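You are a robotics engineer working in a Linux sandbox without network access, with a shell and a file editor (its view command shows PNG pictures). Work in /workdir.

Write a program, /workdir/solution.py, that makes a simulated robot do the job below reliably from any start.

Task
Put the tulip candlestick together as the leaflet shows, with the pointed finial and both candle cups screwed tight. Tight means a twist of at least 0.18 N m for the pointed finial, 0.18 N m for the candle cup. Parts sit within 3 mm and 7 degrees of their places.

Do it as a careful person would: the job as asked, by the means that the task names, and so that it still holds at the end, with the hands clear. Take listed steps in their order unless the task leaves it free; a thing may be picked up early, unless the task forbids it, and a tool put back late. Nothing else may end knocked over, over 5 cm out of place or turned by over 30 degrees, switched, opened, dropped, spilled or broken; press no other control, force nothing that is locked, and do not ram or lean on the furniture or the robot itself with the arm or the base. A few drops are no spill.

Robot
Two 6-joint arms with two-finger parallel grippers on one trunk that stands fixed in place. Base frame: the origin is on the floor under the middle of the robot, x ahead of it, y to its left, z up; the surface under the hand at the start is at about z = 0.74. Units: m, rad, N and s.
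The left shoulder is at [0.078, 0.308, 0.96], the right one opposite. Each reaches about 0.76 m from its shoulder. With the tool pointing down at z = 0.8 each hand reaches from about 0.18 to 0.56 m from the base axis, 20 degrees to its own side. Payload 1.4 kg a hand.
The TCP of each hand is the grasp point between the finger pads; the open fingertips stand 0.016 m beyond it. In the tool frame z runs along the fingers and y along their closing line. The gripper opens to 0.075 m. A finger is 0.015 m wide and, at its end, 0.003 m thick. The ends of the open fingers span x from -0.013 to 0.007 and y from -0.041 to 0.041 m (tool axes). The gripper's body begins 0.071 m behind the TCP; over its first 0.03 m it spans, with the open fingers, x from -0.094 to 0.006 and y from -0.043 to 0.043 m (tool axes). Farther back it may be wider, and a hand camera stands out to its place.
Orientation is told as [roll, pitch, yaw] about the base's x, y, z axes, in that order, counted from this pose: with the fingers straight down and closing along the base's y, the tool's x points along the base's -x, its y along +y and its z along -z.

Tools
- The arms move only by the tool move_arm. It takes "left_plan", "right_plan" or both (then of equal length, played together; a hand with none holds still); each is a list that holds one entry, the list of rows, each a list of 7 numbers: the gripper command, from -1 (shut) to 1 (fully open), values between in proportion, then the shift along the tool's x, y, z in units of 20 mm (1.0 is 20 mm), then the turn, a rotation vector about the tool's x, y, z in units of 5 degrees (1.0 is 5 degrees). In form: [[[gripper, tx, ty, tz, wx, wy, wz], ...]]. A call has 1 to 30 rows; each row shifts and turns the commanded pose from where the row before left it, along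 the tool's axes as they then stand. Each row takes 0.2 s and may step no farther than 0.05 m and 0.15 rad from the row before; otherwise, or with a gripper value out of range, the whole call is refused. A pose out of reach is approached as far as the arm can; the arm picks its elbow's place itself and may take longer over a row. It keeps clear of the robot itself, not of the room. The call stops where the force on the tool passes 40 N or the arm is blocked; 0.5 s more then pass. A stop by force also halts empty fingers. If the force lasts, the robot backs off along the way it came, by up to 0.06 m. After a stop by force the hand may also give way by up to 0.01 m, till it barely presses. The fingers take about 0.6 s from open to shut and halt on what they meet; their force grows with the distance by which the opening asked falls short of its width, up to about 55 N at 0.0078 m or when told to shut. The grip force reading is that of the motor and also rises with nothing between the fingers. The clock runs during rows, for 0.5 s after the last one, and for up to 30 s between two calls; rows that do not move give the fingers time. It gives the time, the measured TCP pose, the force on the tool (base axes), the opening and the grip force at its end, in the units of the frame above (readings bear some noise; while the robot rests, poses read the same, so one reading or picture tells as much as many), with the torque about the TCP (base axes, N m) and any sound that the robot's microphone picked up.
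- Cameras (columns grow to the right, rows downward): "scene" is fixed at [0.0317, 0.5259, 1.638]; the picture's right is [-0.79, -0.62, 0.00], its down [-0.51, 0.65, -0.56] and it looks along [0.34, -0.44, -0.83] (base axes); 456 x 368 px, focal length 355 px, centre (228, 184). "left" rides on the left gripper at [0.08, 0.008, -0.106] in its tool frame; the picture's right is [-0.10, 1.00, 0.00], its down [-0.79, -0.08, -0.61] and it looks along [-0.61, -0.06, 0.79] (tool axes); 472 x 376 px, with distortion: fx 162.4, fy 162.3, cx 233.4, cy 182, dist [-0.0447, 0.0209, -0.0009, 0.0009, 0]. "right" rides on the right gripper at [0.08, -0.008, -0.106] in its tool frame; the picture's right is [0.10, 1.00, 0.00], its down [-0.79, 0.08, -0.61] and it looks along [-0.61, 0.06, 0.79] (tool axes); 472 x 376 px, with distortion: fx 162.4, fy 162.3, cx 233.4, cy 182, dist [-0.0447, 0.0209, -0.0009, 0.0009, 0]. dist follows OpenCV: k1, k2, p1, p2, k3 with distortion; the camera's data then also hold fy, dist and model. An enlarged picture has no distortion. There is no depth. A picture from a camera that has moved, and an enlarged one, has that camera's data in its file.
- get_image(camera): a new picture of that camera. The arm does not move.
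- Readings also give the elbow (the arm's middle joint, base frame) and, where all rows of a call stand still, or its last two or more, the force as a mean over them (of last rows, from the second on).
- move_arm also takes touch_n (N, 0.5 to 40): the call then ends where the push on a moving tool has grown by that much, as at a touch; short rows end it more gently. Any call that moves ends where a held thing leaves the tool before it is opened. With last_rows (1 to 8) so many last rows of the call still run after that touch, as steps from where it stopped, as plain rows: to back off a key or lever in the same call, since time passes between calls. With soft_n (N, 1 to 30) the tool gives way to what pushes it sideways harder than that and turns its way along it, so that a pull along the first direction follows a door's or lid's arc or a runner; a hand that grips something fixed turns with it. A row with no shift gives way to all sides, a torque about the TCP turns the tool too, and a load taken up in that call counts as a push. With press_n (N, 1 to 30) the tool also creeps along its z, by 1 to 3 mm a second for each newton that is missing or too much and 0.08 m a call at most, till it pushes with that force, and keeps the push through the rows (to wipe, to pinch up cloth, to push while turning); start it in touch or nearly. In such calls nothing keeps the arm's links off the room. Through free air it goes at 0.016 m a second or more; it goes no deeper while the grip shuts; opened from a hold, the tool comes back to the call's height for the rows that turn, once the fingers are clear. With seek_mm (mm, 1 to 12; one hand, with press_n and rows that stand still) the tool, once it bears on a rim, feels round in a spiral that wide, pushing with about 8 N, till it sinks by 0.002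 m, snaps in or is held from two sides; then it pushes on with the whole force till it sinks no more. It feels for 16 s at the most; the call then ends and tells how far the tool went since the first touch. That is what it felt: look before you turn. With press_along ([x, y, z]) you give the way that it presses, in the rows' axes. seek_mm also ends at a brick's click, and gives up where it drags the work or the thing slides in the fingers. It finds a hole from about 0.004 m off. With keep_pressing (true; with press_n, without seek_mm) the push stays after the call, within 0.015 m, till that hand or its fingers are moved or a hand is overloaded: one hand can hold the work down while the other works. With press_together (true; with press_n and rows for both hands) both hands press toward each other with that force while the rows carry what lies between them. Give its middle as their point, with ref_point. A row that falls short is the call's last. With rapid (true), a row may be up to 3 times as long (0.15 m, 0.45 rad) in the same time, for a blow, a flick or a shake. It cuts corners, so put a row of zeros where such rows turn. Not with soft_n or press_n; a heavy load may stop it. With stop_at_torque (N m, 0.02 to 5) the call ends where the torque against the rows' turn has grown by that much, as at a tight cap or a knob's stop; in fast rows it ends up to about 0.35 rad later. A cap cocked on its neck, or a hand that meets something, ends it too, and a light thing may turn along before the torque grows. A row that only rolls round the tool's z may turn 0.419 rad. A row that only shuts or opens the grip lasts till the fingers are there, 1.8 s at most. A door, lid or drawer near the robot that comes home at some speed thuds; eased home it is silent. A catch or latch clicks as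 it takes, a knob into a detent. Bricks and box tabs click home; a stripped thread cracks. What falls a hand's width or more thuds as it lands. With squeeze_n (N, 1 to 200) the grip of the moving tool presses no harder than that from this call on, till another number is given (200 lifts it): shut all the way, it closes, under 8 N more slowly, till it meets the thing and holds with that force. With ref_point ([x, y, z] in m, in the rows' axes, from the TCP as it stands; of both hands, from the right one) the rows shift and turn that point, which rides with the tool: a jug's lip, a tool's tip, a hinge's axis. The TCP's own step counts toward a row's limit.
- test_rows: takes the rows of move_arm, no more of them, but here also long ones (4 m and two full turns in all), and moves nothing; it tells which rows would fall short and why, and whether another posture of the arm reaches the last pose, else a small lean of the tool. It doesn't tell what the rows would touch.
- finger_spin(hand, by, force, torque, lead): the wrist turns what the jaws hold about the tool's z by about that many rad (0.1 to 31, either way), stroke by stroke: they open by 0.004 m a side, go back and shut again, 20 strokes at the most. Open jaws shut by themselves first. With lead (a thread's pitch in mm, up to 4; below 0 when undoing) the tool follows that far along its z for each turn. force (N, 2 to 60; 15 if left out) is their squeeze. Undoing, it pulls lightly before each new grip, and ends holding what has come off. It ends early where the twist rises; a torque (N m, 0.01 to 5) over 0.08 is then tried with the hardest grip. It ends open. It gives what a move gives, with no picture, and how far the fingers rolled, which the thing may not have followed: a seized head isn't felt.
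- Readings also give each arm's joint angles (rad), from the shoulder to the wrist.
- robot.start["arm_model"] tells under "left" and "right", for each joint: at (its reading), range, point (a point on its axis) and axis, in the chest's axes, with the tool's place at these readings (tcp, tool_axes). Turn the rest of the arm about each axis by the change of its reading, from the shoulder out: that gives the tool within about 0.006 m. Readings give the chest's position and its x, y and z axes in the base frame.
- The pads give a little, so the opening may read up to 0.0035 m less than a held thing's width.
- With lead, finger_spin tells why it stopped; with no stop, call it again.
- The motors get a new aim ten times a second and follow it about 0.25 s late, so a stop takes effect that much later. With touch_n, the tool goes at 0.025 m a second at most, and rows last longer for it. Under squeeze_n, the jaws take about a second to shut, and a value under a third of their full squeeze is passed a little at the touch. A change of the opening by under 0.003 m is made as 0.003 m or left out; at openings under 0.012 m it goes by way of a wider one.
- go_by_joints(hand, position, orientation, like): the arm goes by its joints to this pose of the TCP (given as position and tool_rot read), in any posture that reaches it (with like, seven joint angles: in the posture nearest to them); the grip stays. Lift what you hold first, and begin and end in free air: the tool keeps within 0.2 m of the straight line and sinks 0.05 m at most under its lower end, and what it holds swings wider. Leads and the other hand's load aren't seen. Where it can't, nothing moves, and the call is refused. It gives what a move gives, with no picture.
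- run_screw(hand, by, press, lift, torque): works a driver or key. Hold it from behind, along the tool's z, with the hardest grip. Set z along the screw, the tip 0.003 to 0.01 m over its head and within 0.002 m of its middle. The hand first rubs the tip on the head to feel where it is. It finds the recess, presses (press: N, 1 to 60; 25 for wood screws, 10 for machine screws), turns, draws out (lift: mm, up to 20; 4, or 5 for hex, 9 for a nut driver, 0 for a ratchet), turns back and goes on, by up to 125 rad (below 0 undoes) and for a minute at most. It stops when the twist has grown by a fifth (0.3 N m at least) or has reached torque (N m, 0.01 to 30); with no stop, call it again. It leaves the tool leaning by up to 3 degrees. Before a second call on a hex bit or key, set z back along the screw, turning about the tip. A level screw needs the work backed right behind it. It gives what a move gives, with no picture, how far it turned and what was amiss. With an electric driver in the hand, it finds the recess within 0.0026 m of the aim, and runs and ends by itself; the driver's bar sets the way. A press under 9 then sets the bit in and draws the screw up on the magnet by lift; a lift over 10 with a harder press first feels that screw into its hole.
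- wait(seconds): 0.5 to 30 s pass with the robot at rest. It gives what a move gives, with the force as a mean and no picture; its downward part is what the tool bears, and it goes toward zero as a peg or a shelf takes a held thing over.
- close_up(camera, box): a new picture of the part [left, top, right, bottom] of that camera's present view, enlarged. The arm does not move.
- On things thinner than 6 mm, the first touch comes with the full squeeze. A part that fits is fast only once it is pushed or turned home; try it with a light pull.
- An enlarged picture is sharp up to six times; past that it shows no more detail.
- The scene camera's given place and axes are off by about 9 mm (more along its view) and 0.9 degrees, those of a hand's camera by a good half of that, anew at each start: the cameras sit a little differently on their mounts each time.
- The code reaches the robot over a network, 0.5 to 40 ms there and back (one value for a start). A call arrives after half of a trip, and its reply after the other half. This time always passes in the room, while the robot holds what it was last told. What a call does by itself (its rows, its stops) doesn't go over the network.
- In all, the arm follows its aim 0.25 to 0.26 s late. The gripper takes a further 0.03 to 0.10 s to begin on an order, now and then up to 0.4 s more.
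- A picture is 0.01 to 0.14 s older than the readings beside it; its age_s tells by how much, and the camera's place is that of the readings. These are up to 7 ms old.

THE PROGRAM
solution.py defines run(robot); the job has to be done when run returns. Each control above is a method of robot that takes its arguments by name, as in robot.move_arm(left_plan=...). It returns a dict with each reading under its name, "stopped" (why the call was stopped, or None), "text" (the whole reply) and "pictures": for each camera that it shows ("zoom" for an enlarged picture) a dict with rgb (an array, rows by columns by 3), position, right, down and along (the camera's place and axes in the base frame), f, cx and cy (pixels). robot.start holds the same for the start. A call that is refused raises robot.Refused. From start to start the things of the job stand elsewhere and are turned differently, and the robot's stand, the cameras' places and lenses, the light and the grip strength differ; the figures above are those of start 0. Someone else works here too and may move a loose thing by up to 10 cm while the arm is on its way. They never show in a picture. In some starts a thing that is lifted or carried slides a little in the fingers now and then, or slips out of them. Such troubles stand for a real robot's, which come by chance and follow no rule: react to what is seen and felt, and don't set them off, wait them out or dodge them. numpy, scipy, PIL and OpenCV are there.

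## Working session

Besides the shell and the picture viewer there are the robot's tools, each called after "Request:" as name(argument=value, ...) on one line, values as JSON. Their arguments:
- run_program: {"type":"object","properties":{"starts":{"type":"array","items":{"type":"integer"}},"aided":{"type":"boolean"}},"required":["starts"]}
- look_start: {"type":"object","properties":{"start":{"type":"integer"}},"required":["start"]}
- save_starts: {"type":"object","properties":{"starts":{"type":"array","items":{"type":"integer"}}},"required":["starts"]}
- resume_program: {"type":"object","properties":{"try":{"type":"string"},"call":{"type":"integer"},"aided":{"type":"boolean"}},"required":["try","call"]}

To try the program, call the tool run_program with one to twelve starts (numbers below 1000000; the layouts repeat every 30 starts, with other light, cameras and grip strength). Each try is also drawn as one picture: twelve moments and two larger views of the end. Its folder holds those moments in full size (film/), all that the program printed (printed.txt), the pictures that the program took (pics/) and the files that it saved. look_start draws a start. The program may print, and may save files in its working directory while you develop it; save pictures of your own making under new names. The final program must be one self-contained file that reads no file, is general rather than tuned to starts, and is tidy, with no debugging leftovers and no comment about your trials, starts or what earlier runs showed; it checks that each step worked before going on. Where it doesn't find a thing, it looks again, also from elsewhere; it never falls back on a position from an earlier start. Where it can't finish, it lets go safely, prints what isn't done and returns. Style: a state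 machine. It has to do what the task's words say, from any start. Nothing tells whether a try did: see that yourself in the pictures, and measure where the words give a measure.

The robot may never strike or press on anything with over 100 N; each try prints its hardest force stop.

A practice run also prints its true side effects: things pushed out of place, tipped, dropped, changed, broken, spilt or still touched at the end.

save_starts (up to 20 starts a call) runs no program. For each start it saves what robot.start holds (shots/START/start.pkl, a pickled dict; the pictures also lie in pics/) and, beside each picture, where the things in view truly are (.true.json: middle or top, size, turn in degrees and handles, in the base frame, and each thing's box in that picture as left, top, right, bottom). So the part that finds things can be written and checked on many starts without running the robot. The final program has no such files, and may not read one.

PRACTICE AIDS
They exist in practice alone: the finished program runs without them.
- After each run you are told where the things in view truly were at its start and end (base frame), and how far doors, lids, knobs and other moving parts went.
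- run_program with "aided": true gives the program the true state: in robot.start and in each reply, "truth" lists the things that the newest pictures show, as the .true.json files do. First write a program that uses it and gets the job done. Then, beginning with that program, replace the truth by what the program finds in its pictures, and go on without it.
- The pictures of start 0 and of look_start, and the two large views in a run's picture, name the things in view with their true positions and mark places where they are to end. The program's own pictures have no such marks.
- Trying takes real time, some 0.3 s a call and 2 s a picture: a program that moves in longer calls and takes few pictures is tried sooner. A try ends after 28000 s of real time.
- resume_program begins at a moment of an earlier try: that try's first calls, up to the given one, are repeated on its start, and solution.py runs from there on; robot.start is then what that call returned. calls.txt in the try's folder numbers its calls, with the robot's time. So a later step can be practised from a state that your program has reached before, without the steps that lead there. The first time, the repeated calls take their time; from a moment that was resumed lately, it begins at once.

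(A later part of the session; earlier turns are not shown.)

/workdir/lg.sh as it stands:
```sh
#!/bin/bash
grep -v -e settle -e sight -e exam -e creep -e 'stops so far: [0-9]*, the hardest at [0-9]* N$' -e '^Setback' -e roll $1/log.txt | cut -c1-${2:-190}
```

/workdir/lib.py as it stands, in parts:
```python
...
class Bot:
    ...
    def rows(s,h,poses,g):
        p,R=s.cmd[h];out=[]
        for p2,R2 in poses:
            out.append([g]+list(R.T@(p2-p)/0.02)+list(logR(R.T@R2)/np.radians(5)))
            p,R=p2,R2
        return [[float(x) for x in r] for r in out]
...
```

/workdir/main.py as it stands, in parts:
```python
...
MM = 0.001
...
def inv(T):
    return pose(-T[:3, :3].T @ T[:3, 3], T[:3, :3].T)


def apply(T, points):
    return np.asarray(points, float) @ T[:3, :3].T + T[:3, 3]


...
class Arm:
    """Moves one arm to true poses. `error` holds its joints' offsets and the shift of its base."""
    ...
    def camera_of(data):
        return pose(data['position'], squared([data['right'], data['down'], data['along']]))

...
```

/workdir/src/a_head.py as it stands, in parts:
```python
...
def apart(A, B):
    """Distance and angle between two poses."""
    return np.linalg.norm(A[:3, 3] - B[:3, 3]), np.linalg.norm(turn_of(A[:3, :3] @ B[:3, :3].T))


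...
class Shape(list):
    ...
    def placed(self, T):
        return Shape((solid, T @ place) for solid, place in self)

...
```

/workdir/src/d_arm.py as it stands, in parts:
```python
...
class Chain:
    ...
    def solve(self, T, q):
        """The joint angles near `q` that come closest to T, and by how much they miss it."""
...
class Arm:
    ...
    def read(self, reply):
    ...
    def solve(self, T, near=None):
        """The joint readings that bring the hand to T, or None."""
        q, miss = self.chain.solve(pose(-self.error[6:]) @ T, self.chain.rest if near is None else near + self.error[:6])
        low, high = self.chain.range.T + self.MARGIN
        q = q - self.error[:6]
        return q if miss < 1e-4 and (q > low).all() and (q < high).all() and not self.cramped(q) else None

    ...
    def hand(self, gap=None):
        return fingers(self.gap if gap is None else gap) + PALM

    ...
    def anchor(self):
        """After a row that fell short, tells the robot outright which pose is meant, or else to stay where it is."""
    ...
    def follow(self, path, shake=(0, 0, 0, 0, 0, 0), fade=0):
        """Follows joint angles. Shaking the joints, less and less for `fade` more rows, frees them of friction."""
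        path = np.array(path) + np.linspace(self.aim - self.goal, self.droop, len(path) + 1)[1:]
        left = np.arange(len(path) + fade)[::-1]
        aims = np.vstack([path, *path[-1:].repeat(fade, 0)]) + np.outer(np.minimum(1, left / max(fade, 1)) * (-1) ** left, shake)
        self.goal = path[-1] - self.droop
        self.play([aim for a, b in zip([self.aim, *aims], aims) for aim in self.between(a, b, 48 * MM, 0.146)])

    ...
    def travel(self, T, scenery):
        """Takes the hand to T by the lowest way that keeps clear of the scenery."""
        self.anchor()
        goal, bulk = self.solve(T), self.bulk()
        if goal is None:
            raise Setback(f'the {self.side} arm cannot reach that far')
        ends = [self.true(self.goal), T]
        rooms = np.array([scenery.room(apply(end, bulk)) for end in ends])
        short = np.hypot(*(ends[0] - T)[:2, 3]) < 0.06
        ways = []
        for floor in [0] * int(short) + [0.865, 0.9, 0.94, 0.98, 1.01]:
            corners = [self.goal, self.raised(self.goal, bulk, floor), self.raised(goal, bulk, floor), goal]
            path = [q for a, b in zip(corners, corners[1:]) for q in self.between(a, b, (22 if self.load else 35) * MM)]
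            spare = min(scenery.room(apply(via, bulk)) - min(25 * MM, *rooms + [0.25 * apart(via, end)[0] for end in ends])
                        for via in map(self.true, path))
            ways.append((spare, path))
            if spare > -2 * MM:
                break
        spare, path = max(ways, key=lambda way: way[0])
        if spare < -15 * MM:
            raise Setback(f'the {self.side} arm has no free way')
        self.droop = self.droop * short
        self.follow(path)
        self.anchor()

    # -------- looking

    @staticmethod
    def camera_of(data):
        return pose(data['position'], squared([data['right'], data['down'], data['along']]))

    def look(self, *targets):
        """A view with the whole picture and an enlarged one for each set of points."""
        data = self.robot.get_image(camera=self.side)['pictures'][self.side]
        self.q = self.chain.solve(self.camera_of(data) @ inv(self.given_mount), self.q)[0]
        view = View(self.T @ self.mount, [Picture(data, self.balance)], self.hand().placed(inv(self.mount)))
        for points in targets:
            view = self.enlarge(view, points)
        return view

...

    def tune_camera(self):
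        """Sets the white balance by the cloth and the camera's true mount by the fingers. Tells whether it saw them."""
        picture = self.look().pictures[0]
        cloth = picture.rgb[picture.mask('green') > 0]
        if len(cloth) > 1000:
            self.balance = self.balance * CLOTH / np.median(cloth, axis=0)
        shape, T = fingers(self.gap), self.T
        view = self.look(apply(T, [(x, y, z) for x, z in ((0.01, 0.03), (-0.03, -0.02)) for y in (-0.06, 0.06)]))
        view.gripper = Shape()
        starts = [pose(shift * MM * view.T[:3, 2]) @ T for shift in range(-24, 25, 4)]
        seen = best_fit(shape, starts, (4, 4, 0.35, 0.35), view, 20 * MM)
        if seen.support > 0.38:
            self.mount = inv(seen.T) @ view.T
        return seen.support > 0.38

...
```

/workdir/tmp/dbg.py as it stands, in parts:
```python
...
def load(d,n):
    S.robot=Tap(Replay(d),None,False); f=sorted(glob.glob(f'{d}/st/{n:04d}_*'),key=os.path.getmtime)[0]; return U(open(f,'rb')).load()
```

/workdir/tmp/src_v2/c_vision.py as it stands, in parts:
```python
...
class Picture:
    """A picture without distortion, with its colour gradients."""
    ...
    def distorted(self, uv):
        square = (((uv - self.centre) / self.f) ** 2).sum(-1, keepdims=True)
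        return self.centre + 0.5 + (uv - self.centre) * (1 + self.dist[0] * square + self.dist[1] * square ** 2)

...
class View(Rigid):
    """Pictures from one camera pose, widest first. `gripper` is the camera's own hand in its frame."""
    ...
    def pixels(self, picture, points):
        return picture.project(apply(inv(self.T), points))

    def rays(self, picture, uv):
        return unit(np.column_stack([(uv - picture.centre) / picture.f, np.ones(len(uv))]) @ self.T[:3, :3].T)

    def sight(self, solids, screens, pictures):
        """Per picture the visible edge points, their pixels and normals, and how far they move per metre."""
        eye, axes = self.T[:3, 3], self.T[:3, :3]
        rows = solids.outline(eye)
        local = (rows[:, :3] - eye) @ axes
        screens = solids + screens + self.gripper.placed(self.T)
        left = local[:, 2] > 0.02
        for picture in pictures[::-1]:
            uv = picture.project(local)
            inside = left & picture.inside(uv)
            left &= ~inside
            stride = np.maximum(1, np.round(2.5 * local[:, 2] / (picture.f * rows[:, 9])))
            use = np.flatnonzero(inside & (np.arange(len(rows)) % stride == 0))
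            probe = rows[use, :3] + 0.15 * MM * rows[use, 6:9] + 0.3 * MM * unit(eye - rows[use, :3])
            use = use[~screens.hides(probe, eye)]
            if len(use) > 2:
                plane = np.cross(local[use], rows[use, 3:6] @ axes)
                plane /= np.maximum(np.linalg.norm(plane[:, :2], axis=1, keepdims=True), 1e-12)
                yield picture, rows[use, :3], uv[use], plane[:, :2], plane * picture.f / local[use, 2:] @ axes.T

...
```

```bash
cd /workdir; grep -e sight -e misfit -e mount -e '==' -e ' cal ' runs/031_start46/log.txt | head -60 | cut -c1-170
```

```text
[0 0s] == prepare ball real 0
[4 2s] mount left [-0.7  1.8  2. ] [-0.2  0.   0.4] [88.5 88.4 86.5]
[8 4s] mount right [ 2.5  2.7 -3.3] [-0.4  0.1 -0.1] [102.9 103.2 101.8]
[8 4s] == find_foot ball real 10
[12 6s] sight left err[ 10.2 -21.4  33.3] q [ 34. -12. 113.  49.  90.   0.]
[12 6s] == measure_foot ball real 17
[16 9s] sight left err[  8.1 -18.   16.2] q [33. 42. 56. 54. 90.  0.]
[20 11s] sight left err[ 22.2 -31.6  40.2] q [ 38.  56.  29.  71. 100.  24.]
[24 14s] sight left err[ -8.3 -10.4   5. ] q [ 45.  31.  87.  27. 114.  29.]
[28 17s] sight left err[ 8.4 -9.  18. ] q [ 20.  31.  86.  29.  63. -34.]
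[33 23s] sight right err[5.2 2.3 3.3] q [28. 34. 71. 49. 90.  1.]
[37 26s] sight right err[ 5.5 -0.5  1.1] q [ 20.  48.  45.  68.  74. -39.]
[41 28s] sight right err[ 5.6 -0.3  2.3] q [ 16.  24.  99.  23.  67. -29.]
[45 32s] sight right err[4.5 3.1 7.1] q [ 41.  26.  93.  27. 117.  36.]
[49 34s] sight right err[6.5 0.5 4.1] q [ 32.  51.  37.  71. 101.  28.]
[49 34s] cal left [  0.3   6.2 -11.4  11.2   3.    3.3] [-2.  -0.5 -1.2]
[49 34s] cal right [-0.1  0.1  0.4  0.5 -1.2 -1.6] [2.  0.5 2.2]
[49 34s] misfit [ 3.3 19.4  5.6  5.5  1.3  0.5  0.4  0.3  1.3] [array([564.7,  -9.1, 740. ])]
[49 34s] cal left [ 0.4  1.1 -5.2  9.1  3.9  4.9] [  0.2  -2.4 -12.2]
[49 34s] cal right [ 0.5  0.1  0.4  0.5 -1.2 -1.6] [-0.2  2.4  2.2]
[49 34s] misfit [4.1 4.8 2.2 1.2 0.5 0.4 0.3 1.3] [array([559.2,  -1.6, 740. ])]
[49 34s] == recover ball real 84
[54 43s] == find_foot ball real 96
[58 45s] sight left err[ 10.1 -21.4  32.4] q [ 34. -12. 113.  49.  90.   1.]
[58 45s] == measure_foot ball real 102
[62 48s] sight left err[  8.  -17.8  16.6] q [33. 43. 55. 54. 90.  0.]
[66 50s] sight left err[ 32.5 -41.1  60.7] q [ 38.  57.  26.  72. 101.  24.]
[72 53s] sight left err[-17.5  -2.8 -10.5] q [ 45.  31.  86.  27. 114.  29.]
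[76 57s] sight left err[ 8.2 -9.1 18.2] q [ 20.  30.  87.  29.  63. -34.]
[81 63s] sight right err[5.2 2.4 3.2] q [28. 34. 71. 48. 90.  1.]
[85 65s] sight right err[ 5.3 -0.4  0.9] q [ 20.  47.  46.  67.  74. -39.]
[89 68s] sight right err[ 5.6 -0.5  2.6] q [ 16.  23.  99.  22.  67. -30.]
[93 71s] sight right err[4.5 3.1 7.1] q [ 41.  26.  94.  27. 118.  36.]
[97 74s] sight right err[6.5 0.5 4.4] q [ 32.  52.  37.  72. 101.  28.]
[97 74s] cal left [  1.    7.8 -19.3  17.8   5.3   4.6] [ -4.3  -2.5 -21.7]
[97 74s] cal right [ 0.   0.1  0.5  0.6 -1.2 -1.7] [4.3 2.5 2.2]
[97 74s] misfit [ 6.3 33.1 14.7  7.8  1.3  0.4  0.3  0.3  1.4] [array([566.2,  -6. , 740. ])]
[97 74s] cal left [ 1.5  1.7 -7.8 10.4  7.4  9.2] [ -4.3  -4.8 -15.9]
[97 74s] cal right [ 0.4  0.1  0.5  0.6 -1.2 -1.7] [4.3 4.8 2.2]
[97 74s] misfit [ 8.3 12.7  2.5  1.3  0.4  0.3  0.3  1.4] [array([563.9,   0.1, 740. ])]
[97 74s] == recover ball real 160
[102 83s] == find_foot ball real 171
[106 85s] sight left err[ 10.4 -21.4  33. ] q [ 34. -12. 113.  49.  90.   0.]
[106 85s] == measure_foot ball real 176
[110 87s] sight left err[  7.9 -18.3  16.5] q [33. 43. 55. 54. 90.  0.]
[114 90s] sight left err[ 27.5 -38.5  60. ] q [ 38.  56.  27.  72. 100.  24.]
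[118 93s] sight left err[-20.4   0.3 -13.8] q [ 45.  31.  86.  27. 114.  30.]
[122 96s] sight left err[ 7.9 -9.1 17.7] q [ 20.  31.  86.  29.  64. -34.]
[127 102s] sight right err[4.3 2.4 2.8] q [27. 34. 70. 48. 90.  0.]
[131 104s] sight right err[ 5.4 -0.5  0.8] q [ 20.  47.  46.  67.  74. -39.]
[135 107s] sight right err[ 6.  -0.5  2.9] q [ 16.  23.  99.  22.  67. -29.]
[139 110s] sight right err[4.1 3.1 7.1] q [ 41.  26.  93.  27. 117.  36.]
[143 113s] sight right err[6.4 0.4 3.9] q [ 32.  52.  37.  72. 101.  28.]
[143 113s] cal left [  1.1   8.1 -20.1  18.5   5.5   4.7] [ -3.9  -3.1 -23.2]
[143 113s] cal right [ 0.2 -0.2  0.6  0.6 -1.1 -1.5] [3.9 3.1 1.1]
[143 113s] misfit [ 5.7 31.1 17.   8.8  1.9  0.4  0.4  0.3  1.4] [array([564.6,  -5.1, 740. ])]
[143 113s] cal left [ 1.7  1.9 -9.  11.5  8.1  9.7] [ -4.8  -5.5 -18.1]
[143 113s] cal right [ 0.5 -0.2  0.6  0.6 -1.1 -1.5] [4.8 5.5 1.1]
[143 113s] misfit [ 9.  15.1  2.9  1.9  0.4  0.4  0.3  1.4] [array([563.7,   0.6, 740. ])]
[143 113s] == recover ball real 235
```

View /workdir/runs/031_start67/film.png

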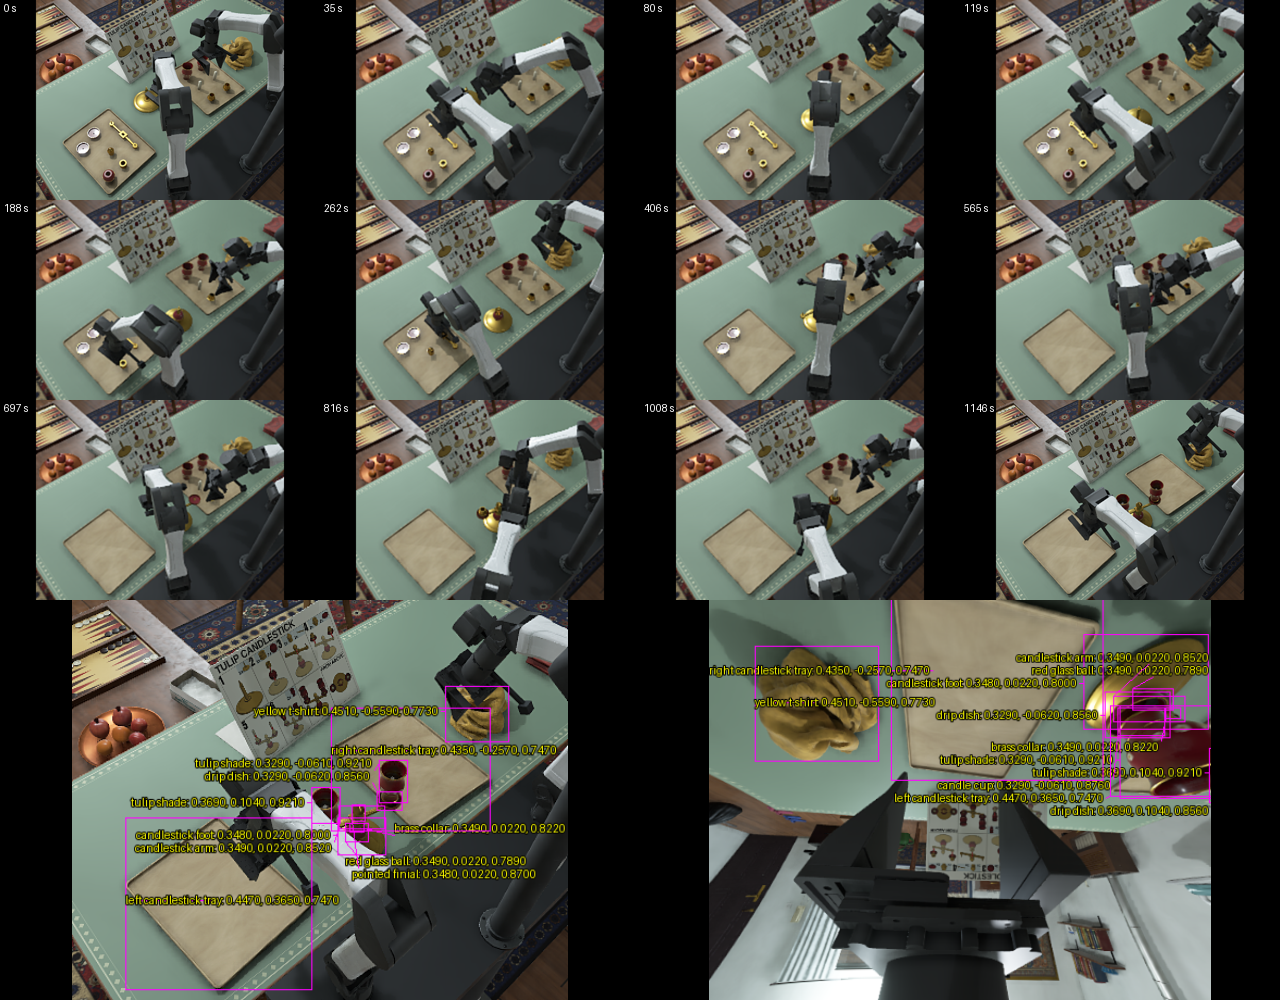

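```bash
cd /workdir; python3 - <<'P'
import cv2,numpy as np
ims=[cv2.imread(f'runs/031_start46/ov/{n:04d}_foot.jpg') for n in (16,20,24)]
cv2.imwrite('tmp/a.png',cv2.resize(np.vstack(ims),None,fx=0.75,fy=0.75,interpolation=cv2.INTER_AREA))
P
```

```text
(no output)
```

View /workdir/tmp/a.png

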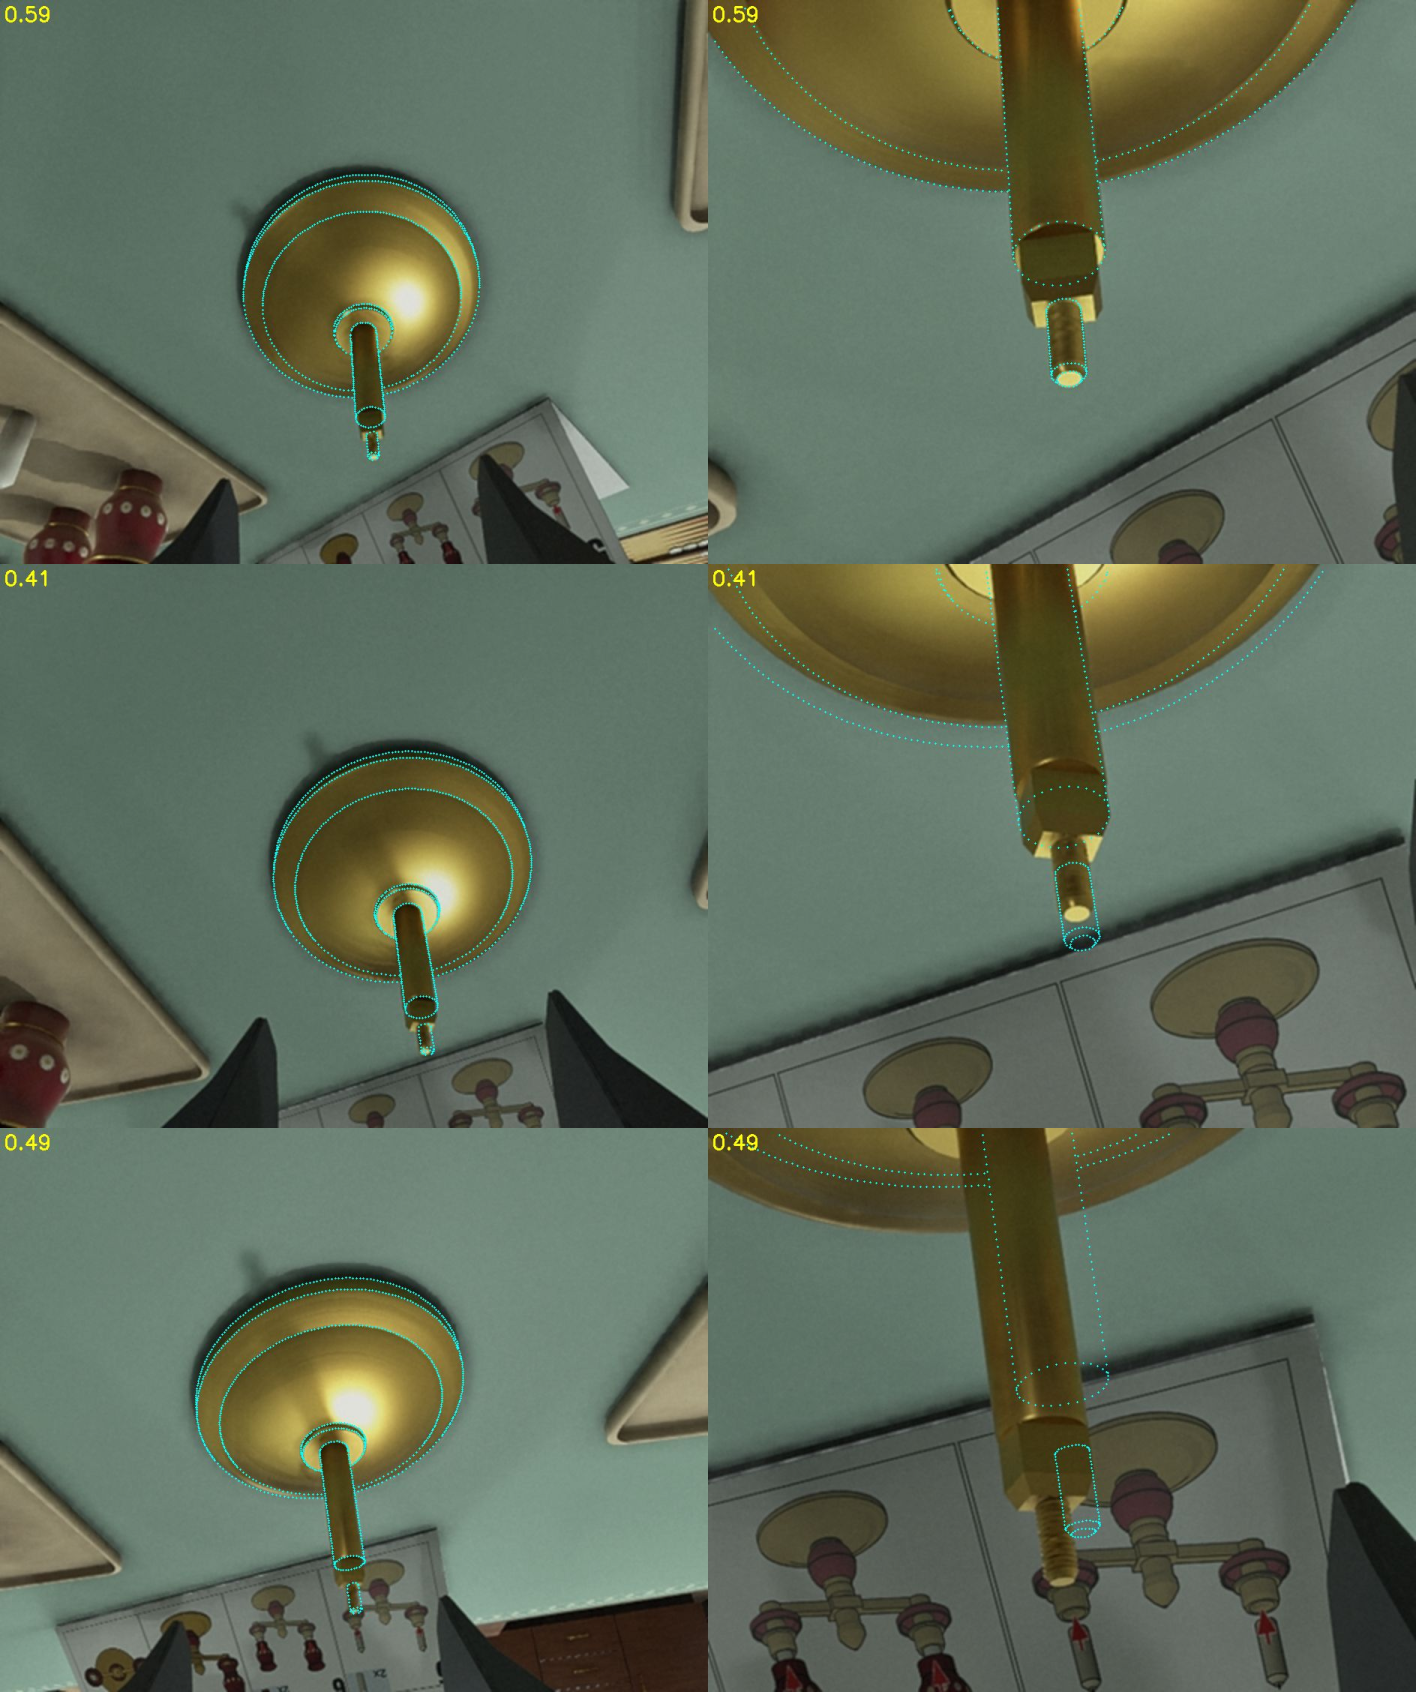

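```bash
cd /workdir; cat tmp/dbg.py | head -30; python3 - <<'P'
import pickle,numpy as np
from main import *
f=open('runs/031_start46/rec.pkl','rb'); n=0; pickle.load(f)
np.set_printoptions(precision=2,suppress=True,linewidth=200)
while n<50:
    name,k,r=pickle.load(f)
    if isinstance(r,str): print('refused',name,r); continue
    n+=1
    if n<13: continue
    if name in('get_image','close_up'):
        p=list(r['pictures'].values())[0]
        print(n,name,r.get('t'),np.array(p['position'])*1e3,np.degrees(np.array(p['along'])),p.get('age_s'),round(p['f']))
    else:
        side='left' if 'left_plan' in k else 'right'
        pl=k.get(side+'_plan')
        p=r['pictures'].get(side) if 'pictures' in r else None
        print(n,name,side,r['t'],len(pl[0]) if pl else '', np.array(r[side+'_position'])*1e3, np.array(r[side+'_joint angles']), np.array(pl[0][-1]) if pl else '')
P
```

```text
import sys; sys.path.insert(0,'/workdir')
from dev import *
import dev
def load(d,n):
    S.robot=Tap(Replay(d),None,False); f=sorted(glob.glob(f'{d}/st/{n:04d}_*'),key=os.path.getmtime)[0]; return U(open(f,'rb')).load()
13 move_arm left 8.8 9 [497.4  12.1 947.2] [0.58 0.74 0.   0.96 0.95 1.57 0.01] [ 1. -0. -0. -0. -0. -0. -0.]
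14 get_image None [ 400.9   84.  1003.4] [ 41.81 -31.26 -23.62] 0.022 162
15 close_up None [ 400.7   83.8 1003.4] [ 41.79 -31.29 -23.61] 0.025 309
16 close_up None [ 400.7   83.8 1003.5] [ 41.79 -31.3  -23.59] 0.041 966
17 move_arm left 11.1 6 [493.1 -22.7 951.1] [0.66 1.   0.   0.47 1.25 1.75 0.42] [ 1.  0. -0.  0.  0. -0.  0.]
18 get_image None [ 379.5   10.3 1010.7] [ 49.24 -14.27 -25.59] 0.046 162
19 close_up None [ 378.6   10.8 1008.7] [ 49.02 -14.09 -26.1 ] 0.046 348
20 close_up None [ 378.1   11.5 1006.6] [ 48.79 -13.92 -26.62] 0.028 969
21 move_arm left 14.1 10 [451.4 -25.  910.4] [0.79 0.55 0.   1.51 0.47 1.98 0.51] [ 1. -0.  0.  0. -0.  0.  0.]
22 get_image None [323.6   1.4 936.2] [ 55.11 -11.25 -10.93] 0.039 162
23 close_up None [323.5   1.6 935.9] [ 55.1  -11.23 -10.98] 0.029 317
24 close_up None [324.7   0.1 938. ] [ 55.17 -11.29 -10.57] 0.031 965
25 move_arm left 17.1 10 [513.6  77.6 915.4] [ 0.35  0.54  0.    1.5   0.51  1.11 -0.59] [ 1.  0.  0.  0. -0. -0. -0.]
26 get_image None [460.1 196.6 940.3] [ 23.18 -51.43  -9.99] 0.032 162
27 close_up None [460.1 196.6 940.3] [ 23.18 -51.43  -9.99] 0.045 326
28 close_up None [460.1 196.6 940.3] [ 23.19 -51.43  -9.99] 0.027 968
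29 move_arm left 20.6 12 [313.6 297.3 999.9] [ 0.01 -0.23  0.    1.95  1.06  1.57 -0.  ] [ 1. -0. -0. -0.  0.  0. -0.]
30 move_arm right 23.4 11 [493.4 -75.2 939.8] [0.48 0.59 0.   1.24 0.85 1.57 0.01] [ 1.  0. -0. -0.  0.  0.  0.]
31 get_image None [ 391.2 -135.8  999.8] [ 44.43  26.3  -24.84] 0.039 162
32 close_up None [ 391.2 -135.8  999.8] [ 44.43  26.3  -24.84] 0.042 302
33 close_up None [ 391.2 -135.8  999.9] [ 44.44  26.3  -24.81] 0.028 966
34 move_arm right 25.7 7 [ 534.4 -108.4  947.1] [ 0.35  0.83  0.    0.8   1.18  1.29 -0.69] [ 1.  0.  0.  0. -0.  0.  0.]
35 get_image None [ 485.5 -215.3 1010.1] [ 21.26  46.34 -26.15] 0.022 162
36 close_up None [ 485.5 -215.4 1010. ] [ 21.26  46.33 -26.16] 0.035 329
37 close_up None [ 485.6 -215.5 1009.9] [ 21.25  46.34 -26.16] 0.03 966
38 move_arm right 28.5 9 [ 498.9 -131.8  906.3] [ 0.27  0.41  0.    1.72  0.4   1.17 -0.51] [ 1. -0. -0.  0.  0. -0.  0.]
39 get_image None [ 425.5 -239.   935.1] [ 31.72  46.31 -11.48] 0.033 162
40 close_up None [ 425.5 -239.   935.1] [ 31.72  46.31 -11.48] 0.036 313
41 close_up None [ 425.4 -239.   935.1] [ 31.72  46.31 -11.48] 0.031 968
42 move_arm right 31.5 10 [454.  -25.7 912.6] [0.72 0.46 0.   1.64 0.47 2.05 0.62] [ 1.  0. -0.  0.  0.  0. -0.]
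43 get_image None [323.6 -27.8 938.7] [ 56.36   0.92 -10.25] 0.033 162
44 close_up None [323.6 -27.8 938.7] [ 56.36   0.92 -10.25] 0.046 326
45 close_up None [323.7 -27.7 938.7] [ 56.37   0.93 -10.25] 0.028 966
46 move_arm right 34.3 9 [502.  -33.4 951.3] [0.56 0.89 0.   0.65 1.24 1.76 0.48] [ 1.  0.  0.  0. -0.  0.  0.]
47 get_image None [ 388.   -47.  1018.7] [ 49.55   5.78 -28.18] 0.027 162
48 close_up None [ 388.   -47.  1018.7] [ 49.56   5.78 -28.17] 0.02 328
49 close_up None [ 388.   -47.  1018.7] [ 49.56   5.78 -28.17] 0.035 964
50 move_arm left 37.4 4 [ 296.6  298.  1042.3] [ 0.01 -0.26  0.    1.79  1.26  1.57 -0.  ] [ 1.   -0.04 -0.03 -0.61  0.02 -0.03  0.03]
```

```bash
cd /workdir; cat > tmp/drift.py <<'P'
import pickle,numpy as np,sys,glob
sys.path.insert(0,'/workdir')
from main import *
np.set_printoptions(precision=2,suppress=True,linewidth=200)
for d in sys.argv[1:]:
    f=open(d+'/rec.pkl','rb'); n=0; pickle.load(f); last={}; rows={'left':[],'right':[]}; big=[]
    while True:
        try: name,k,r=pickle.load(f)
        except EOFError: break
        if isinstance(r,str): continue
        n+=1
        if name in('get_image','close_up'):
            p=list(r['pictures'].values())[0]; T=Arm.camera_of(p); s=k['camera']
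            if name=='close_up':
                e=np.linalg.norm(apply(T,[0,0,0.2])-apply(last[s],[0,0,0.2]))*1e3
                rows[s].append(e)
                if e>0.6: big.append((n,s[0],round(e,1)))
            else: last[s]=T
    print(d,*[f'{s} n{len(v)} '+str(np.percentile(v,[50,90,99,100])) for s,v in rows.items()],big[:14])
P
python3 tmp/drift.py runs/031_start* runs/030_start*
```

```text
runs/031_start40 left n136 [0.01 0.4  1.   1.15] right n134 [0.02 0.25 0.65 0.77] [(53, 'l', np.float64(1.2)), (54, 'l', np.float64(0.8)), (55, 'l', np.float64(0.8)), (56, 'l', np.float64(0.8)), (57, 'l', np.float64(0.8)), (58, 'l', np.float64(0.9)), (59, 'l', np.float64(0.9)), (60, 'l', np.float64(0.9)), (61, 'l', np.float64(0.9)), (62, 'l', np.float64(0.9)), (550, 'l', np.float64(1.0)), (766, 'r', np.float64(0.7)), (907, 'r', np.float64(0.8)), (957, 'r', np.float64(0.6))]
runs/031_start41 left n140 [0.02 0.19 0.48 0.96] right n148 [0.02 0.32 0.57 0.57] [(593, 'l', np.float64(1.0))]
runs/031_start42 left n132 [0.01 0.31 0.66 0.71] right n139 [0.01 0.31 0.66 1.01] [(143, 'l', np.float64(0.7)), (144, 'l', np.float64(0.7)), (558, 'l', np.float64(0.6)), (615, 'r', np.float64(1.0)), (958, 'r', np.float64(0.8))]
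runs/031_start43 left n136 [0.04 0.19 0.58 0.85] right n140 [0.03 0.33 1.25 1.85] [(129, 'r', np.float64(0.9)), (130, 'r', np.float64(0.9)), (222, 'l', np.float64(0.6)), (525, 'l', np.float64(0.8)), (620, 'r', np.float64(1.9)), (738, 'r', np.float64(1.4)), (1006, 'r', np.float64(1.0)), (1069, 'r', np.float64(0.8))]
runs/031_start44 left n132 [0.03 0.23 0.67 0.89] right n130 [0.02 0.21 0.54 0.84] [(203, 'l', np.float64(0.9)), (506, 'l', np.float64(0.7)), (944, 'r', np.float64(0.8))]
runs/031_start45 left n141 [0.02 0.14 0.6  0.8 ] right n141 [0.02 0.15 0.44 0.83] [(123, 'r', np.float64(0.8)), (212, 'l', np.float64(0.8)), (377, 'l', np.float64(0.7))]
runs/031_start46 left n90 [ 0.3   5.96 11.52 11.62] right n71 [0.05 0.24 0.93 0.97] [(19, 'l', np.float64(4.3)), (20, 'l', np.float64(8.6)), (24, 'l', np.float64(3.6)), (65, 'l', np.float64(1.3)), (66, 'l', np.float64(10.4)), (113, 'l', np.float64(2.8)), (114, 'l', np.float64(11.5)), (117, 'l', np.float64(2.2)), (118, 'l', np.float64(2.8)), (126, 'r', np.float64(0.8)), (127, 'r', np.float64(0.9)), (159, 'l', np.float64(3.9)), (160, 'l', np.float64(4.4)), (161, 'l', np.float64(4.2))]
runs/031_start67 left n142 [0.01 0.18 0.69 1.49] right n153 [0.02 0.51 1.26 1.26] [(12, 'l', np.float64(1.5)), (127, 'l', np.float64(0.8)), (176, 'r', np.float64(1.2)), (177, 'r', np.float64(1.1)), (178, 'r', np.float64(1.2)), (179, 'r', np.float64(1.2)), (180, 'r', np.float64(1.2)), (181, 'r', np.float64(1.2)), (182, 'r', np.float64(1.2)), (183, 'r', np.float64(1.3)), (184, 'r', np.float64(1.3)), (185, 'r', np.float64(1.2)), (186, 'r', np.float64(1.3)), (187, 'r', np.float64(1.3))]
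runs/030_start35 left n129 [0.01 0.15 0.6  0.69] right n131 [0.01 0.3  3.75 8.63] [(40, 'r', np.float64(1.4)), (41, 'r', np.float64(8.6)), (44, 'r', np.float64(1.7)), (45, 'r', np.float64(4.6)), (46, 'r', np.float64(1.6)), (47, 'r', np.float64(1.3)), (48, 'r', np.float64(1.4)), (108, 'l', np.float64(0.7)), (567, 'l', np.float64(0.7))]
runs/030_start36 left n131 [0.01 0.15 0.56 0.65] right n124 [0.01 0.14 0.31 0.35] [(345, 'l', np.float64(0.7))]
runs/030_start37 left n144 [0.01 0.16 0.93 0.99] right n133 [0.   0.32 0.64 0.78] [(28, 'l', np.float64(0.7)), (80, 'r', np.float64(0.7)), (81, 'r', np.float64(0.8)), (112, 'l', np.float64(0.7)), (1127, 'l', np.float64(0.7)), (1128, 'l', np.float64(0.9)), (1129, 'l', np.float64(0.9)), (1130, 'l', np.float64(0.9)), (1131, 'l', np.float64(1.0))]
runs/030_start39 left n145 [0.01 0.17 0.67 1.3 ] right n134 [0.01 0.24 0.49 0.6 ] [(27, 'l', np.float64(0.9)), (28, 'l', np.float64(1.3)), (981, 'r', np.float64(0.6))]
```

```bash
cd /workdir; head -22 runs/031_start46/calls.txt | cut -c1-120; cat > solution.py <<'P'
import time, numpy as np
np.set_printoptions(precision=2,suppress=True,linewidth=200)
def run(robot):
    out=[]
    def sample(n,dt):
        for i in range(n):
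            r=robot.get_image(camera='left'); p=r['pictures']['left']
            out.append(f"{r.get('t')} {np.array(p['position'])*1e3} {np.degrees(np.array(p['along']))}")
            time.sleep(dt)
    sample(30,0.03)
    for i in range(12):
        r=robot.wait(seconds=0.53)
        out.append(f"wait {r['t']} {np.array(r['left_position'])*1e3} {r['left_joint angles']} {r['left_wrist_force']}")
    r=robot.get_image(camera='left'); out.append(r['text'])
    open('out.txt','w').write('\n'.join(out))
P
```

```text
1 1.8 s move_arm
2 1.8 s get_image
3 1.9 s get_image
4 2.0 s close_up
5 3.7 s move_arm
6 3.7 s get_image
7 3.8 s get_image
8 3.9 s close_up
9 6.0 s move_arm
10 6.0 s get_image
11 6.1 s close_up
12 6.4 s close_up
13 8.8 s move_arm
14 8.9 s get_image
15 8.9 s close_up
16 9.2 s close_up
17 11.1 s move_arm
18 11.1 s get_image
19 11.2 s close_up
20 11.4 s close_up
21 14.1 s move_arm
22 14.1 s get_image
```

Request:
resume_program(try="031_start46", call=17, aided=true)

```text
start 46: the program ran to its end; ended at 26 s after 43 calls; force stops 0; side effects: none; picture: runs/032_start46/film.png
truly, at the start (base frame, m): candlestick foot middle [0.566, -0.012, 0.8], turned -120.0 degrees; red glass ball middle [0.388, 0.42, 0.767], turned -99.0 degrees; brass collar middle [0.376, 0.342, 0.758], turned -99.0 degrees; candlestick arm middle [0.474, 0.227, 0.764], turned -9.0 degrees; drip dish middle [0.576, 0.39, 0.754], turned -99.0 degrees; short candle middle [0.473, -0.267, 0.778], turned -97.0 degrees; tulip shade middle [0.577, -0.279, 0.792], turned -97.0 degrees; drip dish middle [0.593, 0.303, 0.754], turned -99.0 degrees; short candle middle [0.46, -0.378, 0.778], turned -97.0 degrees; tulip shade middle [0.564, -0.39, 0.792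], turned -97.0 degrees; pointed finial middle [0.46, 0.328, 0.768], turned -99.0 degrees; candle cup middle [0.384, -0.257, 0.766], turned -97.0 degrees; candle cup middle [0.37, -0.367, 0.766], turned -97.0 degrees; left candlestick tray middle [0.488, 0.315, 0.747], turned -99.0 degrees; right candlestick tray middle [0.486, -0.325, 0.747], turned -97.0 degrees
truly, at the end (base frame, m): candlestick foot middle [0.566, -0.012, 0.8], turned -120.0 degrees; red glass ball middle [0.388, 0.42, 0.767], turned -99.0 degrees; brass collar middle [0.376, 0.342, 0.758], turned -99.0 degrees; candlestick arm middle [0.474, 0.227, 0.764], turned -9.0 degrees; drip dish middle [0.576, 0.39, 0.754], turned -99.0 degrees; short candle middle [0.473, -0.267, 0.778], turned -97.0 degrees; tulip shade middle [0.577, -0.279, 0.792], turned -97.0 degrees; drip dish middle [0.593, 0.303, 0.754], turned -99.0 degrees; short candle middle [0.46, -0.378, 0.778], turned -97.0 degrees; tulip shade middle [0.564, -0.39, 0.792], turned -97.0 degrees; pointed finial middle [0.46, 0.328, 0.768], turned -99.0 degrees; candle cup middle [0.384, -0.257, 0.766], turned -97.0 degrees; candle cup middle [0.37, -0.367, 0.766], turned -97.0 degrees; right candlestick tray middle [0.486, -0.325, 0.747], turned -97.0 degrees; left candlestick tray middle [0.488, 0.315, 0.747], turned -99.0 degrees; candlestick leaflet middle [0.847, -0.141, 0.873], turned -82.0 degrees
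```

```bash
cd /workdir; cat runs/032_start46/out.txt | cut -c1-200; cat runs/032_start46/calls.txt | tail -45 | tr '\n' ';'
```

```text
None [ 379.5   10.3 1010.7] [ 49.24 -14.26 -25.6 ]
None [ 378.9   10.7 1009.1] [ 49.06 -14.15 -26.  ]
None [ 378.5   11.1 1007.7] [ 48.91 -14.01 -26.34]
None [ 377.9   11.5 1006.7] [ 48.79 -13.92 -26.61]
None [ 377.8   11.6 1006.5] [ 48.78 -13.91 -26.66]
None [ 377.9   11.5 1006.6] [ 48.79 -13.92 -26.63]
None [ 378.    11.4 1006.8] [ 48.81 -13.93 -26.58]
None [ 378.    11.4 1006.9] [ 48.82 -13.94 -26.56]
None [ 378.    11.4 1006.9] [ 48.82 -13.95 -26.55]
None [ 378.4   11.1 1007.4] [ 48.91 -14.   -26.36]
None [ 378.4   10.8 1008. ] [ 48.95 -14.05 -26.25]
None [ 378.4   10.8 1008.1] [ 48.96 -14.06 -26.23]
None [ 378.4   10.8 1008.1] [ 48.96 -14.06 -26.22]
None [ 378.4   10.8 1008.1] [ 48.96 -14.06 -26.22]
None [ 378.4   10.8 1008.1] [ 48.96 -14.07 -26.22]
None [ 378.4   10.8 1008.1] [ 48.96 -14.07 -26.22]
None [ 378.4   10.7 1008.1] [ 48.96 -14.07 -26.22]
None [ 378.4   10.7 1008.1] [ 48.96 -14.07 -26.22]
None [ 378.4   10.7 1008.1] [ 48.96 -14.07 -26.22]
None [ 378.4   10.7 1008.1] [ 48.96 -14.07 -26.22]
None [ 378.4   10.7 1008.1] [ 48.96 -14.07 -26.22]
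None [ 378.4   10.7 1008.1] [ 48.96 -14.07 -26.22]
None [ 378.4   10.7 1008.1] [ 48.96 -14.07 -26.22]
None [ 378.4   10.7 1008.1] [ 48.96 -14.07 -26.21]
None [ 378.4   10.7 1008.1] [ 48.96 -14.07 -26.21]
None [ 378.4   10.7 1008.1] [ 48.97 -14.07 -26.21]
None [ 378.4   10.7 1008.1] [ 48.97 -14.07 -26.21]
None [ 378.4   10.7 1008.1] [ 48.97 -14.07 -26.21]
None [ 378.4   10.7 1008.1] [ 48.97 -14.07 -26.21]
None [ 378.4   10.7 1008.1] [ 48.97 -14.07 -26.21]
wait 14.2 [491.2 -21.6 946.3] [0.663, 0.998, 0.0, 0.489, 1.255, 1.752, 0.421] [-2.2, 2.5, -1.1]
wait 15.2 [491.2 -21.6 946.3] [0.663, 0.998, 0.0, 0.487, 1.255, 1.752, 0.421] [-1.6, 2.0, -1.0]
wait 16.2 [491.2 -21.7 946.4] [0.663, 0.998, 0.0, 0.487, 1.255, 1.752, 0.421] [-2.7, 2.6, -1.1]
wait 17.3 [491.2 -21.8 946.5] [0.663, 0.998, 0.0, 0.487, 1.255, 1.752, 0.421] [-2.1, 2.0, -1.3]
wait 18.3 [491.2 -21.9 946.6] [0.665, 0.998, 0.0, 0.487, 1.255, 1.752, 0.421] [-2.6, 1.7, -1.1]
wait 19.4 [491.2 -22.  946.6] [0.665, 0.998, 0.0, 0.487, 1.255, 1.752, 0.421] [-2.3, 2.1, -1.3]
wait 20.4 [491.2 -22.1 946.7] [0.665, 0.998, 0.0, 0.485, 1.255, 1.752, 0.421] [-2.3, 1.9, -1.2]
wait 21.4 [491.2 -22.1 946.8] [0.665, 0.998, 0.0, 0.485, 1.255, 1.752, 0.421] [-2.0, 1.6, -1.6]
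wait 22.4 [491.1 -22.2 946.7] [0.665, 0.998, 0.0, 0.485, 1.255, 1.752, 0.421] [-2.0, 1.9, -0.6]
wait 23.5 [491.1 -22.3 946.8] [0.665, 0.998, 0.0, 0.485, 1.257, 1.752, 0.421] [-2.3, 2.1, 0.1]
wait 24.5 [491.1 -22.4 946.8] [0.665, 0.998, 0.0, 0.485, 1.257, 1.752, 0.421] [-1.9, 2.5, -0.9]
wait 25.6 [491.1 -22.4 946.9] [0.665, 0.998, 0.0, 0.483, 1.257, 1.752, 0.421] [-2.0, 1.9, -1.3]
taken
16 9.2 s close_up;17 11.1 s move_arm;18 11.1 s get_image;19 11.2 s get_image;20 11.2 s get_image;21 11.3 s get_image;22 11.4 s get_image;23 11.4 s get_image;24 11.5 s get_image;25 11.6 s get_image;26 11.7 s get_image;27 11.7 s get_image;28 11.8 s get_image;29 11.9 s get_image;30 11.9 s get_image;31 12.0 s get_image;32 12.1 s get_image;33 12.1 s get_image;34 12.2 s get_image;35 12.3 s get_image;36 12.3 s get_image;37 12.4 s get_image;38 12.5 s get_image;39 12.6 s get_image;40 12.6 s get_image;41 12.7 s get_image;42 12.8 s get_image;43 12.8 s get_image;44 12.9 s get_image;45 13.0 s get_image;46 13.1 s get_image;47 13.1 s get_image;48 14.2 s wait;49 15.2 s wait;50 16.2 s wait;51 17.3 s wait;52 18.3 s wait;53 19.4 s wait;54 20.4 s wait;55 21.4 s wait;56 22.4 s wait;57 23.5 s wait;58 24.5 s wait;59 25.6 s wait;60 25.6 s get_image;
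```

```bash
cd /workdir; grep -n "rays(" src/*.py; python3 - <<'P'
p='src/d_arm.py'; s=open(p).read()
s=s.replace('''        self.follow(path)
        self.anchor()

    # -------- looking
''','''        self.follow(path)
        self.anchor()
        self.come_to_rest()

    def come_to_rest(self):
        """A soft arm may sway for a while after a long move."""
        for _ in range(4):
            before = self.T
            self.read(self.robot.wait(seconds=0.5))
            if apart(before, self.T)[0] < 1 * MM:
                return

    # -------- looking
''')
old=s[s.index("    def look(self, *targets):"):s.index("    def tune_camera(self):")]
new='''    def view_with(self, data, *wider):
        self.q = self.chain.solve(self.camera_of(data) @ inv(self.given_mount), self.q)[0]
        return View(self.T @ self.mount, [*wider, Picture(data, self.balance)], self.hand().placed(inv(self.mount)))

    def look(self, points=None):
        """A view with the whole picture and, if points are given, an enlarged one of them."""
        view = self.view_with(self.robot.get_image(camera=self.side)['pictures'][self.side])
        return view if points is None else self.enlarge(view, points)

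    def enlarge(self, view, points):
        whole = view.pictures[0]
        uv = whole.distorted(view.pixels(whole, points).clip(0, whole.size))
        half = whole.size / 2 * np.clip(((np.ptp(uv, axis=0) + 8) / whole.size).max(), 1 / 6, 1)
        middle = np.clip((uv.min(0) + uv.max(0)) / 2, half, whole.size - half)
        box = np.concatenate([middle - half, middle + half]).clip(0).tolist()
        return self.view_with(self.robot.close_up(camera=self.side, box=box)['pictures']['zoom'], *view.pictures)

'''
s=s.replace(old,new); open(p,'w').write(s)
p='src/c_vision.py'; s=open(p).read()
a=s.index("    def rays(self"); b=s.index("    def sight(self")
s=s[:a]+s[b:]; open(p,'w').write(s)
P
grep -n "\.look(" src/*.py | cut -c1-170; ./build.sh; for i in 67 45; do ./lg.sh runs/031_start$i 220 | grep -B8 -A14 SETBACK; echo; done
```

```text
src/c_vision.py:109:    def rays(self, picture, uv):
src/d_arm.py:307:        picture = self.look().pictures[0]
src/d_arm.py:312:        view = self.look(apply(T, [(x, y, z) for x, z in ((0.01, 0.03), (-0.03, -0.02)) for y in (-0.06, 0.06)]))
src/f_shop.py:93:        view, column = arm.look(), sum((step.solids() for step in self.built if step.kind.round and not step.x), STEM)
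src/f_shop.py:118:        view = arm.look()
src/f_shop.py:139:        view = arm.look(kind.box(thing.T, reach))
src/f_shop.py:290:        views = [arm.look(points), self.watcher.look(points).loosen(2.5, 2.5, 0.4, 0.4)]
src/f_shop.py:336:        view = self.worker.look(np.vstack([kind.box(self.foot @ step.over(height), 12 * MM) for height in (0, kind.clear)]))
src/g_job.py:104:        spot = self.spot = work_spot(arm.look(), self.foot)
src/g_job.py:293:        seen = self.find_in_hand(arm, arm.look(kind.box(arm.T @ arm.load.T, 15 * MM)))
src/g_job.py:314:        views = [self.worker.look(points), self.watcher.look(points).loosen(2.5, 2.5, 0.4, 0.4)]
[938 958s]   meas [ 0.2  1.5 29.7] lean0.5 sup 0.63/0.49 dp [-0.2 -0.2  0.4] w [-0.6 -1.9 -2.2] true[-0.9  1.8 30. ] tilt0 foot[348.  22.]y-102.0
[954 974s]   inhand sup 0.34 [-13.    2.1   0.7] 13deg
[954 974s]   meas [0.3 0.3 0.1] lean0.9 sup 0.52/0.47 dp [0.2 0.2 0.5] w [-0.1 -1.4 -0.9] true[-0.9  0.8  0. ] tilt1 foot[348.  22.]y-102.0
[956 977s] == check candle real 2639
[960 977s]   meas [0.1 0.2 0.1] lean0.1 sup 0.59/0.48 dp [-0.6  1.3  0.5] w [-1.2 -0.7 -2.1] true[-0.9 -0.2  0. ] tilt0 foot[348.  22.]y-102.0
[960 977s] == step_done candle real 2642
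[960 977s] == next_step shade real 2642
[960 977s] == fetch shade real 2642
[976 993s] SETBACK the shade is not where it was [('shade', [523, -206, 792], 0), ('shade', [516, -318, 792], 0)]
[976 993s] == recover shade real 2675
[981 1002s] == review shade real 2688
[982 1005s] watch left [-148.2  243.9  117.6] q [ 27. -37. 142.  30.  69. -23.]
[983 1008s] watch right [-122.6 -261.4  119.9] q [ 31. -31. 138.  26.  67. -26.]
[987 1008s]   review 19 sup 0.50 n 3683 [342.5  22.7 739.3] yaw 77.2
[987 1008s]   review 1 sup 0.52 n 125 [322.7 -62.  873.4] yaw 77.2
[987 1008s]   review 1 sup 0.43 n 125 [360.3 104.1 875.6] yaw 77.2
[993 1008s]   meas [-6.7 -0.4 -0.9] lean4.6 sup 0.18/0.46 dp [-2.7 -3.4  1.5] w [-4.6  5.1  0.4] true[ 154.9 -310.8 -129. ] tilt0 foot[348.  22.]y-102.0
[999 1008s]   meas [-7.9 -0.9  3.9] lean4.6 sup 0.21/0.43 dp [-0.3 -2.  -0.3] w [ 3.5  1.2 -2.5] true[ 193.1 -145.2 -129. ] tilt0 foot[348.  22.]y-102.0
[999 1008s] == next_step shade real 2720
[999 1008s] == search shade real 2720
[1005 1019s] loose [('shade', 510, -211), ('shade', 511, -323)]
[1005 1019s] == fetch shade real 2738
[1022 1038s] took shade gap 55.9 miss [-0.   0.7  0.8] pitch 28 load [0.7 0.  4.6] lean 28

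[214 155s]   meas [-0.5 -1.  99.7] lean0.5 sup 0.64/0.55 dp [ 0.2  0.4 -0. ] w [ 1.6 -0.3  2.3] true[-1. -1. 99.] tilt0 foot[345. -18.]y-88.0
[223 161s]   meas [ 0.4  1.1 85. ] lean0.3 sup 0.62/0.56 dp [ 0.2  0.6 -0.2] w [ 1.1 -0.4  2. ] true[ 1.  1. 85.] tilt0 foot[345. -18.]y-88.0
[232 170s]   meas [ 0.9 -0.8 -0.2] lean0.4 sup 0.56/0.54 dp [ 1.1 -0.4 -0.1] w [ 0.7 -0.4  1.6] true[1. 0. 0.] tilt0 foot[345. -18.]y-88.0
[234 173s] == check ball real 399
[238 173s]   meas [ 0.7 -1.  -0.5] lean0.6 sup 0.53/0.55 dp [-0.2 -1.8  0.1] w [-0.4 -1.7  2.6] true[1. 0. 0.] tilt0 foot[345. -18.]y-88.0
[238 173s] == step_done ball real 402
[238 173s] == next_step collar real 402
[238 173s] == fetch collar real 402
[248 183s] SETBACK the collar is not where it was [('collar', [344, 404, 758], 0)]
[248 183s] == recover collar real 420
[253 192s] == review collar real 431
[254 195s] watch right [-147.1 -249.9  118.7] q [ 27. -40. 142.  31.  65. -26.]
[255 198s] watch left [-133.1  256.9  119. ] q [ 27. -31. 140.  28.  64. -20.]
[259 198s]   review 4 sup 0.57 n 1622 [344.4 -19.7 738.8] yaw 90.7
[259 198s]   review 1 sup 0.57 n 408 [345.2 -20.4 766.9] yaw 90.7
[265 198s]   meas [ 9.7  1.3 17.7] lean5.1 sup 0.09/0.48 dp [ 1.3 -2.4 -0.7] w [-1.  -3.2 -0.1] true[ -1. 422. -64.] tilt0 foot[345. -18.]y-88.0
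[265 198s] == next_step collar real 451
[265 198s] == search collar real 451
[271 205s] loose [('dish', 529, 320), ('dish', 506, 406), ('finial', 393, 334), ('arm', 417, 235), ('cup', 304, -259), ('cup', 298, -371), ('shade', 498, -270), ('shade', 492, -381), ('candle', 388, -375), ('candle', 395
[271 205s] == fetch collar real 465
[289 224s] took collar gap 31.1 miss [-2.1 -0.2  1.1] pitch 12 load [ 2.5 -0.   8.4] lean 13
[290 226s] == place collar real 503
[291 229s] watch right [-144.7 -249.2  117.1] q [ 26. -39. 146.  26.  64. -26.]
```

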